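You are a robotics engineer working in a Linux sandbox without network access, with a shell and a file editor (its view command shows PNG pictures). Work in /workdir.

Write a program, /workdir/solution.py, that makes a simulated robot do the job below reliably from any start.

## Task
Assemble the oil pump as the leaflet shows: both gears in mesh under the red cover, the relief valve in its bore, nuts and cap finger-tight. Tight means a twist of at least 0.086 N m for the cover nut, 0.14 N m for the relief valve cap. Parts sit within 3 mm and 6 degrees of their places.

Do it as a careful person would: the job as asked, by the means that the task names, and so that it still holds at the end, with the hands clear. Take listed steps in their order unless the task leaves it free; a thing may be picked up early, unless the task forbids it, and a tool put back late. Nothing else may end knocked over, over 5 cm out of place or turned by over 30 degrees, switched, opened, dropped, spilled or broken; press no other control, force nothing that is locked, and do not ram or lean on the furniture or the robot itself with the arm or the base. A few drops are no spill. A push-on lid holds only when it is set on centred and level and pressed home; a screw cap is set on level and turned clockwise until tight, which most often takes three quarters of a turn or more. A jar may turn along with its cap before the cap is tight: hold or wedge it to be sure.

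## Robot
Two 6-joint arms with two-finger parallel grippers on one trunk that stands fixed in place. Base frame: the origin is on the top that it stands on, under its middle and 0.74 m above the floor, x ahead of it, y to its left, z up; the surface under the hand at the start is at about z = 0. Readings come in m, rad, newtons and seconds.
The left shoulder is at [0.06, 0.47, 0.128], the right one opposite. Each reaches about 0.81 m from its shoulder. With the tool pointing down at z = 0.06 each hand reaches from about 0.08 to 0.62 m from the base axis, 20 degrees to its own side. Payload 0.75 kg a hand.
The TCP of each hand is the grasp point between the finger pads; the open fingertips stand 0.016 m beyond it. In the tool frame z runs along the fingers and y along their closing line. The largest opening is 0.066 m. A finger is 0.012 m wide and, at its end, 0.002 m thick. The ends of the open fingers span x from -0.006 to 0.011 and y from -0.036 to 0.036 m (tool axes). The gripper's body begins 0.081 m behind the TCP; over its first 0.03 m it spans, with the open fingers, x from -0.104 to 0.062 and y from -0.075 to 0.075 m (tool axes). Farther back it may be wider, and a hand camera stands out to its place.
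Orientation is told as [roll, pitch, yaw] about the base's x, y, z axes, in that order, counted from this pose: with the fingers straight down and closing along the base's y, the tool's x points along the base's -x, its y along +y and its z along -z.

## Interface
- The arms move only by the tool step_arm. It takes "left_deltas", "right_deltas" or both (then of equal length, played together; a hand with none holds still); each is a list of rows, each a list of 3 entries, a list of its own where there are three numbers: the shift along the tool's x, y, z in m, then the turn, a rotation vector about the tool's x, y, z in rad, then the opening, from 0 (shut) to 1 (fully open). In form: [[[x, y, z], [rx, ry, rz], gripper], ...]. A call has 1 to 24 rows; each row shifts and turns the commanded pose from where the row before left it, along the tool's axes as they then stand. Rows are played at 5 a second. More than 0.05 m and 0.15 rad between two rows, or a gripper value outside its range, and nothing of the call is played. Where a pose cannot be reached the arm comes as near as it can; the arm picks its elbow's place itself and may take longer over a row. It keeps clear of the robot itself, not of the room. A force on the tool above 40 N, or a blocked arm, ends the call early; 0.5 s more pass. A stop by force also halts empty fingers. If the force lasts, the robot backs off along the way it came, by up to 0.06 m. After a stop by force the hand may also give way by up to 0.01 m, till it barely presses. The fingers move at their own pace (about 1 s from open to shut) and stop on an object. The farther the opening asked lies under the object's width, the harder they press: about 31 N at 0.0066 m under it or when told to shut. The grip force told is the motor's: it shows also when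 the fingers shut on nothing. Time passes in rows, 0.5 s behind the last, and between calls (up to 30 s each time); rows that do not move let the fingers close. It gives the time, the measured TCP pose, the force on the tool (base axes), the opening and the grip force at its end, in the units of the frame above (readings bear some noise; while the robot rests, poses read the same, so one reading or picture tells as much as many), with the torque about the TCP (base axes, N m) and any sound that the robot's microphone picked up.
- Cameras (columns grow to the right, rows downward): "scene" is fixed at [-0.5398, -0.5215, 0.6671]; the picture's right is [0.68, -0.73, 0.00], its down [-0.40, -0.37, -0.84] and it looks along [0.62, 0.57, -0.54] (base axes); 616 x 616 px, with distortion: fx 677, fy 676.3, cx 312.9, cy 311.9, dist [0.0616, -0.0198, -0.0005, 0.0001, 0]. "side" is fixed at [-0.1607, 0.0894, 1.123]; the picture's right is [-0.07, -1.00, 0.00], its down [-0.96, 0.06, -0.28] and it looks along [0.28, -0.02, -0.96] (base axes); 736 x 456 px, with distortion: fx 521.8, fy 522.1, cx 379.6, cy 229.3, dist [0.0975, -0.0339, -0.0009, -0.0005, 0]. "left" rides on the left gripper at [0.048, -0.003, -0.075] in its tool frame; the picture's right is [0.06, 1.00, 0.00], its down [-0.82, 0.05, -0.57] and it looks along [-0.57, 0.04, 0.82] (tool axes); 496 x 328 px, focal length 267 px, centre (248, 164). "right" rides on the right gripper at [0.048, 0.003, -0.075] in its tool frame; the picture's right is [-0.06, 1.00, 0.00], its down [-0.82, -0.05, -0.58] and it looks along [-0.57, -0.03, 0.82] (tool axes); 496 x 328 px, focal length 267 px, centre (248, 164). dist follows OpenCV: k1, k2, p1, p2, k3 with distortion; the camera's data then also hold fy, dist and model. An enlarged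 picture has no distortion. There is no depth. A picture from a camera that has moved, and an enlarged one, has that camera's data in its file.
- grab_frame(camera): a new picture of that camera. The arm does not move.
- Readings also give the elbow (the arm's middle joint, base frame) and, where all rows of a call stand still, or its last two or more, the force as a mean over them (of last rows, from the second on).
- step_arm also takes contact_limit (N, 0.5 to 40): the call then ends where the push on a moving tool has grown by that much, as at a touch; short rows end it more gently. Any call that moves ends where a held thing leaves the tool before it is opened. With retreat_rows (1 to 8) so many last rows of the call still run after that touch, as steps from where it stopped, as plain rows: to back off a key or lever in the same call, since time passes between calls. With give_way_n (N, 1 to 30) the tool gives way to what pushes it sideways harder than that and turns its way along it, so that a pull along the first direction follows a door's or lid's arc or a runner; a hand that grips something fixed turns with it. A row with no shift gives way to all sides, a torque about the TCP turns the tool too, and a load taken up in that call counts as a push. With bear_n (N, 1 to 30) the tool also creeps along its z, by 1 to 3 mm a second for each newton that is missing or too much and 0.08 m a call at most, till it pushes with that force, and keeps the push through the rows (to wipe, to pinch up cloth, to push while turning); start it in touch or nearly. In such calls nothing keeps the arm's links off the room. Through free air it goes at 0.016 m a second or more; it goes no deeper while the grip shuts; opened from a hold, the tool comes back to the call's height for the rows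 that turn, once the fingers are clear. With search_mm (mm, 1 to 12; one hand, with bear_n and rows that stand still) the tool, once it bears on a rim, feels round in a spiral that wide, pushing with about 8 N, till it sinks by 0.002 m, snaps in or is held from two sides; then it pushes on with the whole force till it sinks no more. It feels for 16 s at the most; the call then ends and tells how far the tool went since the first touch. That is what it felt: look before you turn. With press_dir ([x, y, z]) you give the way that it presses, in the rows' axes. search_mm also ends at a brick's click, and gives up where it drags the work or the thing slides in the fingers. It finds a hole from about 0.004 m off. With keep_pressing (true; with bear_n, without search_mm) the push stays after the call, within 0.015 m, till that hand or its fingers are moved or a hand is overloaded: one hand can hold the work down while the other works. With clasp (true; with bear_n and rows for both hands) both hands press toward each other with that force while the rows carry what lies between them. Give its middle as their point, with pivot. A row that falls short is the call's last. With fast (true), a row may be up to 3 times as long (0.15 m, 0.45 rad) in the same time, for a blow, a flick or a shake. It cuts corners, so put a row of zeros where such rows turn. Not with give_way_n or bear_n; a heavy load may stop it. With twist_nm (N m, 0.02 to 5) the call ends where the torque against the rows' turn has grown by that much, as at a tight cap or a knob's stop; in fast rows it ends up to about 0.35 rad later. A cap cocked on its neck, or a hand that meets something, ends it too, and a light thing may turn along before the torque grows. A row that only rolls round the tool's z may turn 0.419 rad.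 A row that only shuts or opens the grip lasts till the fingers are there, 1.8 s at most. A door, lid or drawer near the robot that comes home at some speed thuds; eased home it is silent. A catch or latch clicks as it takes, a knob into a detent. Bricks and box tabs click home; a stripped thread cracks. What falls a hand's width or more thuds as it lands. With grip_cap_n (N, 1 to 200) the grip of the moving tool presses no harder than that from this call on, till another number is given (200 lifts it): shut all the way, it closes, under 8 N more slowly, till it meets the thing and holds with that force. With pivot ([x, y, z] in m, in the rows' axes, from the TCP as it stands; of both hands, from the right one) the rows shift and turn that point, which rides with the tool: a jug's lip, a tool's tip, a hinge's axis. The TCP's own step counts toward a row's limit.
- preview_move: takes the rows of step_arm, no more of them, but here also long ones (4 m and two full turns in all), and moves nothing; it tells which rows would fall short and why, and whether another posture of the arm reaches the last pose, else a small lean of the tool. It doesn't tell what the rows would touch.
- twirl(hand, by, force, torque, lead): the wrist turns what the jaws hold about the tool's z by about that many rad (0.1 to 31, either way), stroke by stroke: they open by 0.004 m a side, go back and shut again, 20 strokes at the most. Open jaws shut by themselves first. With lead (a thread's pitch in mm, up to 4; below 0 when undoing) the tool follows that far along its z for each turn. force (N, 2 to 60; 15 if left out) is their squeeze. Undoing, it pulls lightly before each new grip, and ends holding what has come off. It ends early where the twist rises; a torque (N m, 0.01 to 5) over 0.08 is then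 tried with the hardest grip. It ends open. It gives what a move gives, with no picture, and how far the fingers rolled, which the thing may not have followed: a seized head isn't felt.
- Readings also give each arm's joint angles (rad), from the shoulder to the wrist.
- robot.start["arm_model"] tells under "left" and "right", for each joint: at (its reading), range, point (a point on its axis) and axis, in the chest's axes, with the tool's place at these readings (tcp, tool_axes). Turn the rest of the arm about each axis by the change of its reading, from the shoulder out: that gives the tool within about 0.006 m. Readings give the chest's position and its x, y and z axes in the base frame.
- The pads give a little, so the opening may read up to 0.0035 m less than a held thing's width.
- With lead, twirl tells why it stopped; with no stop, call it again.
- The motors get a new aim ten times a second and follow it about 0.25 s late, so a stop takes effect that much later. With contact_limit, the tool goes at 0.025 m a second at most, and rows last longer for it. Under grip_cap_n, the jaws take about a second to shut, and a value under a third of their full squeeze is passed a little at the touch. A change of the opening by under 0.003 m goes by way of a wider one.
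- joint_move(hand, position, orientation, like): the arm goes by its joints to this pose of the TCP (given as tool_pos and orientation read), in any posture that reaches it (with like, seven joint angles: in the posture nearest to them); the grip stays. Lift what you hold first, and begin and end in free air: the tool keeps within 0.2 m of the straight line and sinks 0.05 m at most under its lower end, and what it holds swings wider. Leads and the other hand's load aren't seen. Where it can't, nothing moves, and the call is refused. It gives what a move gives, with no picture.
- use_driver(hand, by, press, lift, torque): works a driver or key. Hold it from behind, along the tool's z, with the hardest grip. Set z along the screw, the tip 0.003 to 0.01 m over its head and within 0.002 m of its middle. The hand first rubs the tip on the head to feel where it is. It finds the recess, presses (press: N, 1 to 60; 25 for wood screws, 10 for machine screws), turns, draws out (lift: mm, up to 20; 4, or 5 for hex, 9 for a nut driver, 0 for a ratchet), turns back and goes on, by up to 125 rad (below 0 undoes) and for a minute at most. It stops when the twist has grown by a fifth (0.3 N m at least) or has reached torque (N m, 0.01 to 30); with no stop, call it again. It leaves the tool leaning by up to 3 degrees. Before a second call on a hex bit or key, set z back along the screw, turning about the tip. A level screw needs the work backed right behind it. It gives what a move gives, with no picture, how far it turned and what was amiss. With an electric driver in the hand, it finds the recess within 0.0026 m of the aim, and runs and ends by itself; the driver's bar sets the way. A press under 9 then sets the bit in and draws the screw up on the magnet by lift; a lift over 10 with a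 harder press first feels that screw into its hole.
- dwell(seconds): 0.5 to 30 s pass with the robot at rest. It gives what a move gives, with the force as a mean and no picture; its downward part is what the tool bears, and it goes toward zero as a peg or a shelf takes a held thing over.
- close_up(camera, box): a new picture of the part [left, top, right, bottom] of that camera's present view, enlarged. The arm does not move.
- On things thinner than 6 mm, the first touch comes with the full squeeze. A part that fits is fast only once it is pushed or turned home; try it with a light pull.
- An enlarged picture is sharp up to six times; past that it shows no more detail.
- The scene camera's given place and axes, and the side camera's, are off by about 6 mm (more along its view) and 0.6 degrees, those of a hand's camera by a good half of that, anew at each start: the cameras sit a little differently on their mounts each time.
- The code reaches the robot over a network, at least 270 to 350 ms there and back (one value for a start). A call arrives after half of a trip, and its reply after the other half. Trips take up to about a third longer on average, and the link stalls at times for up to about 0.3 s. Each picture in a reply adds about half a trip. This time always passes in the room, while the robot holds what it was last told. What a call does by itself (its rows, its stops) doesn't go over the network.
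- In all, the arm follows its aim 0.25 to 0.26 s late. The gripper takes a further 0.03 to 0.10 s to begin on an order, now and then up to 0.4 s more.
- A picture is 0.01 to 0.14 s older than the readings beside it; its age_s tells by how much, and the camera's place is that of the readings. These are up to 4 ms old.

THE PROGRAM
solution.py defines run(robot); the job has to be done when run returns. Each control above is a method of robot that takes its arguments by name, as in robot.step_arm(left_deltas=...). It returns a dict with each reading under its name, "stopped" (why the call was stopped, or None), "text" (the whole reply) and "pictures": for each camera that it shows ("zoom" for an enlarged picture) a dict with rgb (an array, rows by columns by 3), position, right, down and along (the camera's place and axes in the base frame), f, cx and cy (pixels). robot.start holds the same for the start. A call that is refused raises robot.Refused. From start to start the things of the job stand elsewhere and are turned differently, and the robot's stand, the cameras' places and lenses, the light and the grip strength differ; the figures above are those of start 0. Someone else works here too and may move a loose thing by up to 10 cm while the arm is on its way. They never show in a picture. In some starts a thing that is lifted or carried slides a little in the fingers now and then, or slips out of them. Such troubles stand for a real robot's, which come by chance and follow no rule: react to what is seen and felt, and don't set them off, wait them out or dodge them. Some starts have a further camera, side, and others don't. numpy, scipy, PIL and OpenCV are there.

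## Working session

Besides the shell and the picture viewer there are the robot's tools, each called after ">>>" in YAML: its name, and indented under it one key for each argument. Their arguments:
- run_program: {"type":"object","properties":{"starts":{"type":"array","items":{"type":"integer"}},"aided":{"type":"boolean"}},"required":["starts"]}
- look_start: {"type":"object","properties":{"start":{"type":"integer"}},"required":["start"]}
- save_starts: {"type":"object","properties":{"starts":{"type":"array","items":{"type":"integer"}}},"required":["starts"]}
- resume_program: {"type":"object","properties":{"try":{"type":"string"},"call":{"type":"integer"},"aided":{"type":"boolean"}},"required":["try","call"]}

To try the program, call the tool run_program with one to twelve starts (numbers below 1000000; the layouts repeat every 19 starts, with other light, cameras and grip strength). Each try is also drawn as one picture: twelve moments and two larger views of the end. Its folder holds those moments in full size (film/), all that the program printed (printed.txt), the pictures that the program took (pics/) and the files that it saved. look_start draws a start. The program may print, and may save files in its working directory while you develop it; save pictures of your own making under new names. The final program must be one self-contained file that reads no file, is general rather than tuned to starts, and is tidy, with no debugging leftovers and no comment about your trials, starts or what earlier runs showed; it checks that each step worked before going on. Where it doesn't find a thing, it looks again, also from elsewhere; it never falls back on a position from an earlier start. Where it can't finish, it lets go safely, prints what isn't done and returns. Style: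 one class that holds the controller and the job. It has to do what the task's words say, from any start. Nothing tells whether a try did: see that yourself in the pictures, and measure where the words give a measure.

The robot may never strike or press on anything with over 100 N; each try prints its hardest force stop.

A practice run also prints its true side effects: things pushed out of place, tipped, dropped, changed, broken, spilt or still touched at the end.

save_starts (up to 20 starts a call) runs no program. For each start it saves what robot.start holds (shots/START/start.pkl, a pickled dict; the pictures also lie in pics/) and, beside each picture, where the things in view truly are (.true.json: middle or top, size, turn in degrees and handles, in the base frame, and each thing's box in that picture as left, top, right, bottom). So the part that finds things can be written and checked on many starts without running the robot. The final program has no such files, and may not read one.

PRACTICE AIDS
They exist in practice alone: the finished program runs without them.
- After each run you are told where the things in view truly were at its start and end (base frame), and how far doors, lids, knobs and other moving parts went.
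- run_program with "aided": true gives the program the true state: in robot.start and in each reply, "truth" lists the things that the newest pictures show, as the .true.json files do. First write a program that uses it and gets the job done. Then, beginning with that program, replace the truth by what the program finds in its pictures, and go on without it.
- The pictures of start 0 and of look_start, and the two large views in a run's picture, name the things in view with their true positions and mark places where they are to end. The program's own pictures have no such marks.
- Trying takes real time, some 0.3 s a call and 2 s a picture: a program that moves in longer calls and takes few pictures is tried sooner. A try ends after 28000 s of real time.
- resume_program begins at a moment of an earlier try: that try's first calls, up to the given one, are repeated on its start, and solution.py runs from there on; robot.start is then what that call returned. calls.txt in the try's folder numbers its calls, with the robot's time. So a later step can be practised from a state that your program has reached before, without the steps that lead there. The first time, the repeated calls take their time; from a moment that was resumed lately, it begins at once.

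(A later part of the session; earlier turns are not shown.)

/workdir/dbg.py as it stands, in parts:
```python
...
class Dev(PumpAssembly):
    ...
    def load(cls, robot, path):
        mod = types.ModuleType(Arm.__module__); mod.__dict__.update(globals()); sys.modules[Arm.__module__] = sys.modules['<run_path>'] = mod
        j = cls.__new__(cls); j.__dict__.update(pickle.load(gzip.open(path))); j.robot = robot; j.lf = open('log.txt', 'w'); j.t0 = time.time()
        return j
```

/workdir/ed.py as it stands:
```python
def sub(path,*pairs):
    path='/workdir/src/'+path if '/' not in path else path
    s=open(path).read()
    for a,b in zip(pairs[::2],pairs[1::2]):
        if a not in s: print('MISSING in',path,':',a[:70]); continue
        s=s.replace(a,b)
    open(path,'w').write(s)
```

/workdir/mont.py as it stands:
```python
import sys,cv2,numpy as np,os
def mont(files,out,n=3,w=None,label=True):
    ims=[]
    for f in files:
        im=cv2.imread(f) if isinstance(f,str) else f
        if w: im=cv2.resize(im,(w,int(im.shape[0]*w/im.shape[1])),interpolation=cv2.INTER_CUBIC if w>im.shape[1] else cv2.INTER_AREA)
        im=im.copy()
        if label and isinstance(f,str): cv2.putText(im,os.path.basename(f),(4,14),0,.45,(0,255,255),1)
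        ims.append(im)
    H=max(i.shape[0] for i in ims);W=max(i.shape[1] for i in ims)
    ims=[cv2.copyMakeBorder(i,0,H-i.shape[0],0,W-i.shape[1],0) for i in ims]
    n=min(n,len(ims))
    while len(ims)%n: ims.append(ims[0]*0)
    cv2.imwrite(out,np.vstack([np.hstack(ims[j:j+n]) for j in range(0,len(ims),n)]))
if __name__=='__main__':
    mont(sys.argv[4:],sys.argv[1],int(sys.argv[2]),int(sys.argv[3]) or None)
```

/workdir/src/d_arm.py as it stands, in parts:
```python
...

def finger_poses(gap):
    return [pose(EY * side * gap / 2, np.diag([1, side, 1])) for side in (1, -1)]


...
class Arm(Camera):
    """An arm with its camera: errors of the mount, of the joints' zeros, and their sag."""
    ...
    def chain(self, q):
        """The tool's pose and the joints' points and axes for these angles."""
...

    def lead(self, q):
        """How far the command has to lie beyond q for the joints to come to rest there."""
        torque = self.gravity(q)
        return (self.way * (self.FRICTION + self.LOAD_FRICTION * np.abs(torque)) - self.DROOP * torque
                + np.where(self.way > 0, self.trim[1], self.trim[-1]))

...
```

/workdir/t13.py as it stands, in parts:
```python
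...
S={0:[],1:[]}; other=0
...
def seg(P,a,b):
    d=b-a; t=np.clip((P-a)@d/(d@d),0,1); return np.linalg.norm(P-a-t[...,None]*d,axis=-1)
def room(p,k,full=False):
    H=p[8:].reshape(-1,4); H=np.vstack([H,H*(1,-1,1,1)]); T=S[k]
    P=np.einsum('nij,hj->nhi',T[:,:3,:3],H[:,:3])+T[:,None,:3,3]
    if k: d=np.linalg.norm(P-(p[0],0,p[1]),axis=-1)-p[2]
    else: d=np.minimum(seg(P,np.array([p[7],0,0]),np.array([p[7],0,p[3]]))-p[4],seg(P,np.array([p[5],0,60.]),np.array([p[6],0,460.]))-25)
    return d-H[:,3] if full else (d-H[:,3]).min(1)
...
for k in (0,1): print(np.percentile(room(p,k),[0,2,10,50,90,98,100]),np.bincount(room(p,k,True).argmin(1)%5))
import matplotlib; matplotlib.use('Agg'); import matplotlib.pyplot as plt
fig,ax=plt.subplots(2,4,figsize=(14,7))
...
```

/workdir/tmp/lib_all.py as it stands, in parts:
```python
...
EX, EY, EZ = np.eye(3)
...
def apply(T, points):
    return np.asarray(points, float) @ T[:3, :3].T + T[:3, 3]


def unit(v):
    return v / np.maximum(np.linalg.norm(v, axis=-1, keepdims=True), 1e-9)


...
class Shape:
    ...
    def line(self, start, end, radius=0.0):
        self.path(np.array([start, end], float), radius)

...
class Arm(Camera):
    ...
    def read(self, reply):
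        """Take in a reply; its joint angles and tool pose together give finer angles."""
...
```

```bash
cd /workdir && cat > plot.py <<'E'
import cv2,numpy as np
def sc(x,y,c=None,lo=None,hi=None,title='',W=340,H=300):
    im=np.full((H,W,3),255,np.uint8); x,y=np.array(x,float),np.array(y,float); c=0*x if c is None else np.array(c,float)
    lo=c.min() if lo is None else lo; hi=c.max()+1e-9 if hi is None else hi
    col=cv2.applyColorMap(np.uint8(np.clip((c-lo)/(hi-lo),0,1)*255)[:,None],cv2.COLORMAP_JET)[:,0]
    fx=lambda v:int(35+(v-x.min())/np.ptp(x)*(W-50)); fy=lambda v:int(H-20-(v-y.min())/np.ptp(y)*(H-40))
    for t in np.linspace(0,1,5):
        a,b=x.min()+t*np.ptp(x),y.min()+t*np.ptp(y)
        cv2.line(im,(fx(a),20),(fx(a),H-20),(220,)*3); cv2.line(im,(35,fy(b)),(W-15,fy(b)),(220,)*3)
        cv2.putText(im,'%.3g'%a,(fx(a)-12,H-5),0,.35,0); cv2.putText(im,'%.3g'%b,(0,fy(b)),0,.35,0)
    for a,b,k in zip(x,y,col): cv2.circle(im,(fx(a),fy(b)),2,[int(v) for v in k],-1)
    cv2.putText(im,title,(40,12),0,.4,0); return im
E
python3 - <<'E'
s=open('/workdir/t13.py').read()
s=s[:s.index('import matplotlib')]+'''from plot import sc; from mont import mont
ims=[]
for k in (0,1):
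    T=S[k]; r=room(p,k); rad=unit(T[:,:3,3]*(1,1,0))
    yaw=np.degrees(np.arctan2(np.abs((T[:,:3,1]*rad).sum(1)),-(T[:,:3,0]*rad).sum(1))); lean=np.degrees(np.arcsin(-(T[:,:3,2]*rad).sum(1)))
    R=np.hypot(T[:,0,3],T[:,1,3]); u=T[:,2,2]<-.99
    ims+=[sc(T[:,0,3],T[:,1,3],r,-15,15,'xy'),sc(R,T[:,2,3],r,-15,15,'R z'),sc(yaw[u],R[u],T[u,2,3],title='yaw R (z)'),sc(lean,r,yaw,title='lean res (yaw)')]
mont(ims,'tmp/m.png',4)
'''
open('/workdir/t13.py','w').write(s)
E
python3 t13.py | head -1
```

```text
5 419 416
```

View /workdir/tmp/m.png

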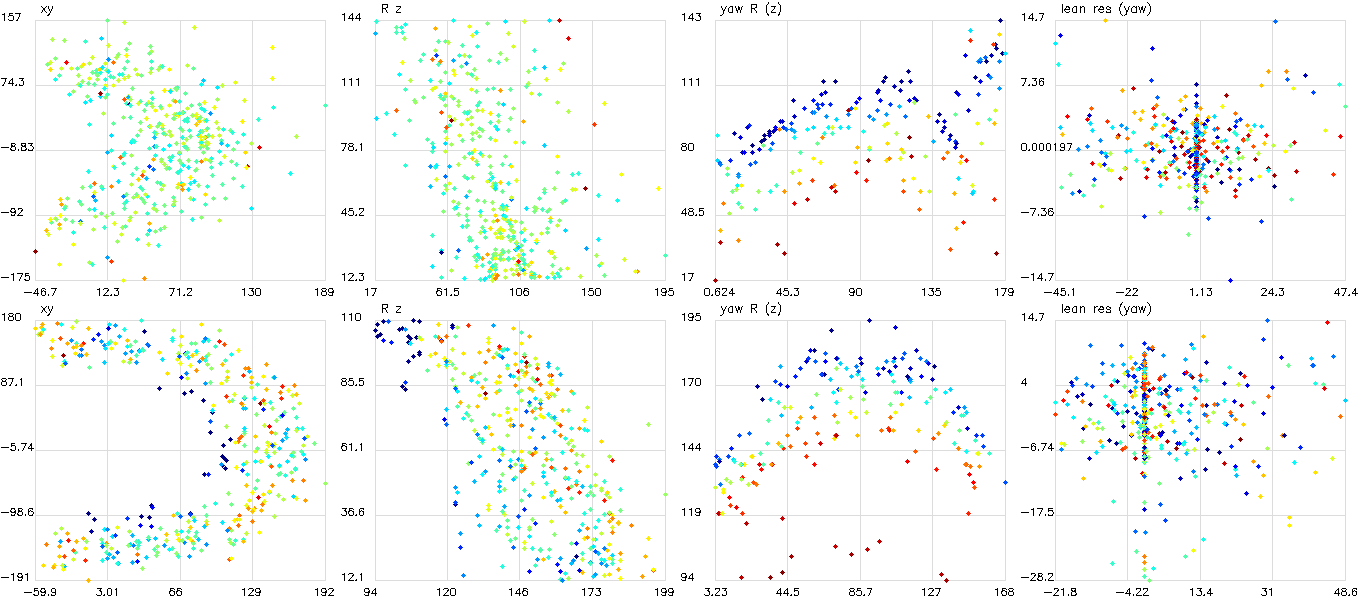

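```bash
cd /workdir && python3 - <<'E'
s=open('/workdir/t13.py').read()
s=s[:s.index('def room')]+'''def drum(P,r0,z0,R,x=0): return np.hypot(np.maximum(np.hypot(P[...,0]-x,P[...,1])-r0,0),np.maximum(P[...,2]-z0,0))-R
def room(p,k,full=False):
    H=p[9:].reshape(-1,4); H=np.vstack([H,H*(1,-1,1,1)]); T=S[k]
    P=np.einsum('nij,hj->nhi',T[:,:3,:3],H[:,:3])+T[:,None,:3,3]
    if k: d=drum(P,*p[:4])
    else: d=np.minimum(drum(P,*p[4:7]),seg(P,np.array([p[7],0,60.]),np.array([p[8],0,460.]))-25)
    return d-H[:,3] if full else (d-H[:,3]).min(1)
rng=np.random.default_rng(0); best=None
H0=np.array([[2,35,-6,10],[0,40,-43,22],[0,50,-90,25],[-85,0,-115,25],[45,0,-100,15]],float)
for i in range(30):
    p0=np.r_[80,50,40,0,20,35,35,10,-135,(H0+rng.normal(0,5,H0.shape)*(i>0)).ravel()]
    r=least_squares(lambda p:np.r_[room(p,0),room(p,1),0.05*(p-p0)],p0,loss='soft_l1',f_scale=2)
    if best is None or r.cost<best.cost: best=r
p=best.x; print(best.cost,p[:9]); print(p[9:].reshape(-1,4))
for k in (0,1): print(np.percentile(room(p,k),[0,2,10,50,90,98,100]),np.bincount(room(p,k,True).argmin(1)%5))
T=S[1]; b=np.degrees(np.arctan2(T[:,1,3],T[:,0,3])); r=room(p,1)
print([(a,round(float(r[abs(b-a)<8].mean()),1)) for a in range(-105,106,15)])
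'''
open('/workdir/t13.py','w').write(s)
E
python3 t13.py
```

```text
5 419 416
3144.82278840216 [  95.    74.9   23.3    2.    30.5   42.4   27.7   20.8 -140.2]
[[   1.7   33.5   -0.5    8. ]
 [   0.7   39.6  -42.4   20.9]
 [   0.1   47.9  -86.5   26.2]
 [ -93.4   -6.6 -123.1   16.7]
 [  60.    -6.3 -100.2    0.3]]
[-16.1  -6.1  -3.7   0.1   3.9   7.5  17.8] [104 122  85  72  36]
[-12.1  -8.3  -5.5  -0.1   5.7   8.6  15.9] [217 166  32   0   1]
[(-105, 3.7), (-90, -2.1), (-75, -2.0), (-60, -1.1), (-45, 0.4), (-30, 1.4), (-15, 0.1), (0, -0.3), (15, 0.0), (30, 2.1), (45, 1.7), (60, -0.2), (75, -2.8), (90, 0.2), (105, 1.8)]
```

```bash
cd /workdir && python3 - <<'E'
from ed import sub
sub('d_arm.py',
'''

def finger_poses(gap):''','''
# The hand as balls (x, y, z, radius), as the robot sees it when it keeps clear of itself.
HAND_BALLS = np.array([(x, side * y, z, radius) for side in (1, -1) for x, y, z, radius in (
    (2, 33.5, 0, 8), (1, 40, -42, 21), (0, 48, -86, 26), (-93, 7, -123, 17), (60, 6, -100, 1))])


def finger_poses(gap):''',
'''    def lead(self, q):''','''    def leeway(self, q):
        """How far the hand is from where the robot stops it short of the arm's foot or the trunk."""
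        balls = apply(self.chain(q)[0], HAND_BALLS[:, :3])
        rooms = [np.linalg.norm(np.cross(balls - (21, 0, 60), (-0.373, 0, 0.928)), axis=1) - 25]
        for middle, radius, top, rim in ((self.base, 95, 75, 24), (0 * EZ, 30, 42, 28)):
            beyond = np.c_[np.linalg.norm((balls - middle)[:, :2], axis=1) - radius, balls[:, 2] - top]
            rooms.append(np.linalg.norm(np.maximum(beyond, 0), axis=1) - rim)
        return np.min(rooms - HAND_BALLS[:, 3])

    def lead(self, q):''')
E
cat dev.py; cat > tmp/a.py <<'E'
from dev import *
st=pickle.load(open('shots/3/start.pkl','rb')); a=Arm('right',st)
m=pickle.load(open('/workdir/runs/019_start3/moves.pkl','rb'))
for x in m[-8:]: print([round(a.leeway(q),1) for q in (x[2],x[3],x[4],x[5])])
E
PYTHONPATH=. python3 tmp/a.py
```

```text
import glob,pickle,os,sys,json,time
src=''.join(open(f).read() for f in sorted(glob.glob('/workdir/src/[a-y]_*.py')))
open('/workdir/tmp/lib_all.py','w').write(src)
exec(compile(src,'/workdir/tmp/lib_all.py','exec'))
from mont import mont
np.set_printoptions(precision=2,suppress=True,linewidth=170)
NAMES={'oil pump body':'body','drive gear':'drive','idler gear':'idler','pump cover':'cover','cover nut':'nut','relief plunger':'plunger','relief spring':'spring','relief valve cap':'cap'}
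def true_pose(t):
    k=NAMES[t['name']]; c=np.array(t['centre'])*1000
    T=upright(c[0],c[1],t['foot_top_z'][0]*1000,t['yaw']*DEG)
    if k=='body': T=T@pose((0,-11.5,0))
    return T
def draw(view,items,crop=None,out=500,gain=1.0):
    im=np.clip(view.rgb[:,:,::-1]*gain,0,255).astype('u1')
    px=[view.outline(s,T)[2] for s,T in items]
    l,t,r,b=0,0,im.shape[1],im.shape[0]
    if crop and len(px[0]):
        l,t=np.maximum(px[0].min(0)-crop,0).astype(int); r,b=np.minimum(px[0].max(0)+crop,view.size).astype(int)
    k=out/max(r-l,b-t)
    im=cv2.resize(im[t:b,l:r],None,fx=k,fy=k,interpolation=cv2.INTER_CUBIC)
    for p,c in zip(px,[(0,255,0),(255,0,255),(0,255,255),(255,255,0),(0,128,255)]*9):
        for u,v in (p+0.5-(l,t))*k-0.5: cv2.circle(im,(int(round(u*16)),int(round(v*16))),10,c,-1,cv2.LINE_AA,4)
    return im
def last(start=None):
    return sorted(glob.glob('/workdir/runs/*'+(f'_start{start}' if start is not None else '')))[-1]
def undist(p):
    if 'dist' not in p: return p
    K=np.array([[p['f'],0,p['cx']-.5],[0,p['fy'],p['cy']-.5],[0,0,1]]); K2=K.copy(); K2[1,1]=p['f']
    q=dict(p); q['rgb']=cv2.undistort(p['rgb'],K,p['dist'],None,K2); return qTraceback (most recent call last):
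  File "/workdir/tmp/a.py", line 1, in <module>
    from dev import *
  File "/workdir/dev.py", line 4, in <module>
    exec(compile(src,'/workdir/tmp/lib_all.py','exec'))
    ~~~~^^^^^^^^^^^^^^^^^^^^^^^^^^^^^^^^^^^^^^^^^^^^^^^
  File "/workdir/tmp/lib_all.py", line 10, in <module>
    import cv2
ModuleNotFoundError: No module named 'cv2'
```

```bash
cd /workdir && python3 - < tmp/a.py
```

```text
[np.float64(7.6), np.float64(3.7), np.float64(2.9), np.float64(3.3)]
[np.float64(2.9), np.float64(-6.3), np.float64(0.7), np.float64(-6.5)]
[np.float64(0.6), np.float64(8.7), np.float64(8.9), np.float64(13.1)]
[np.float64(9.1), np.float64(3.8), np.float64(4.0), np.float64(3.7)]
[np.float64(4.0), np.float64(-6.4), np.float64(0.9), np.float64(-6.9)]
[np.float64(0.5), np.float64(6.3), np.float64(6.5), np.float64(10.4)]
[np.float64(6.8), np.float64(3.7), np.float64(3.9), np.float64(3.4)]
[np.float64(3.9), np.float64(-6.1), np.float64(1.2), np.float64(-6.6)]
```

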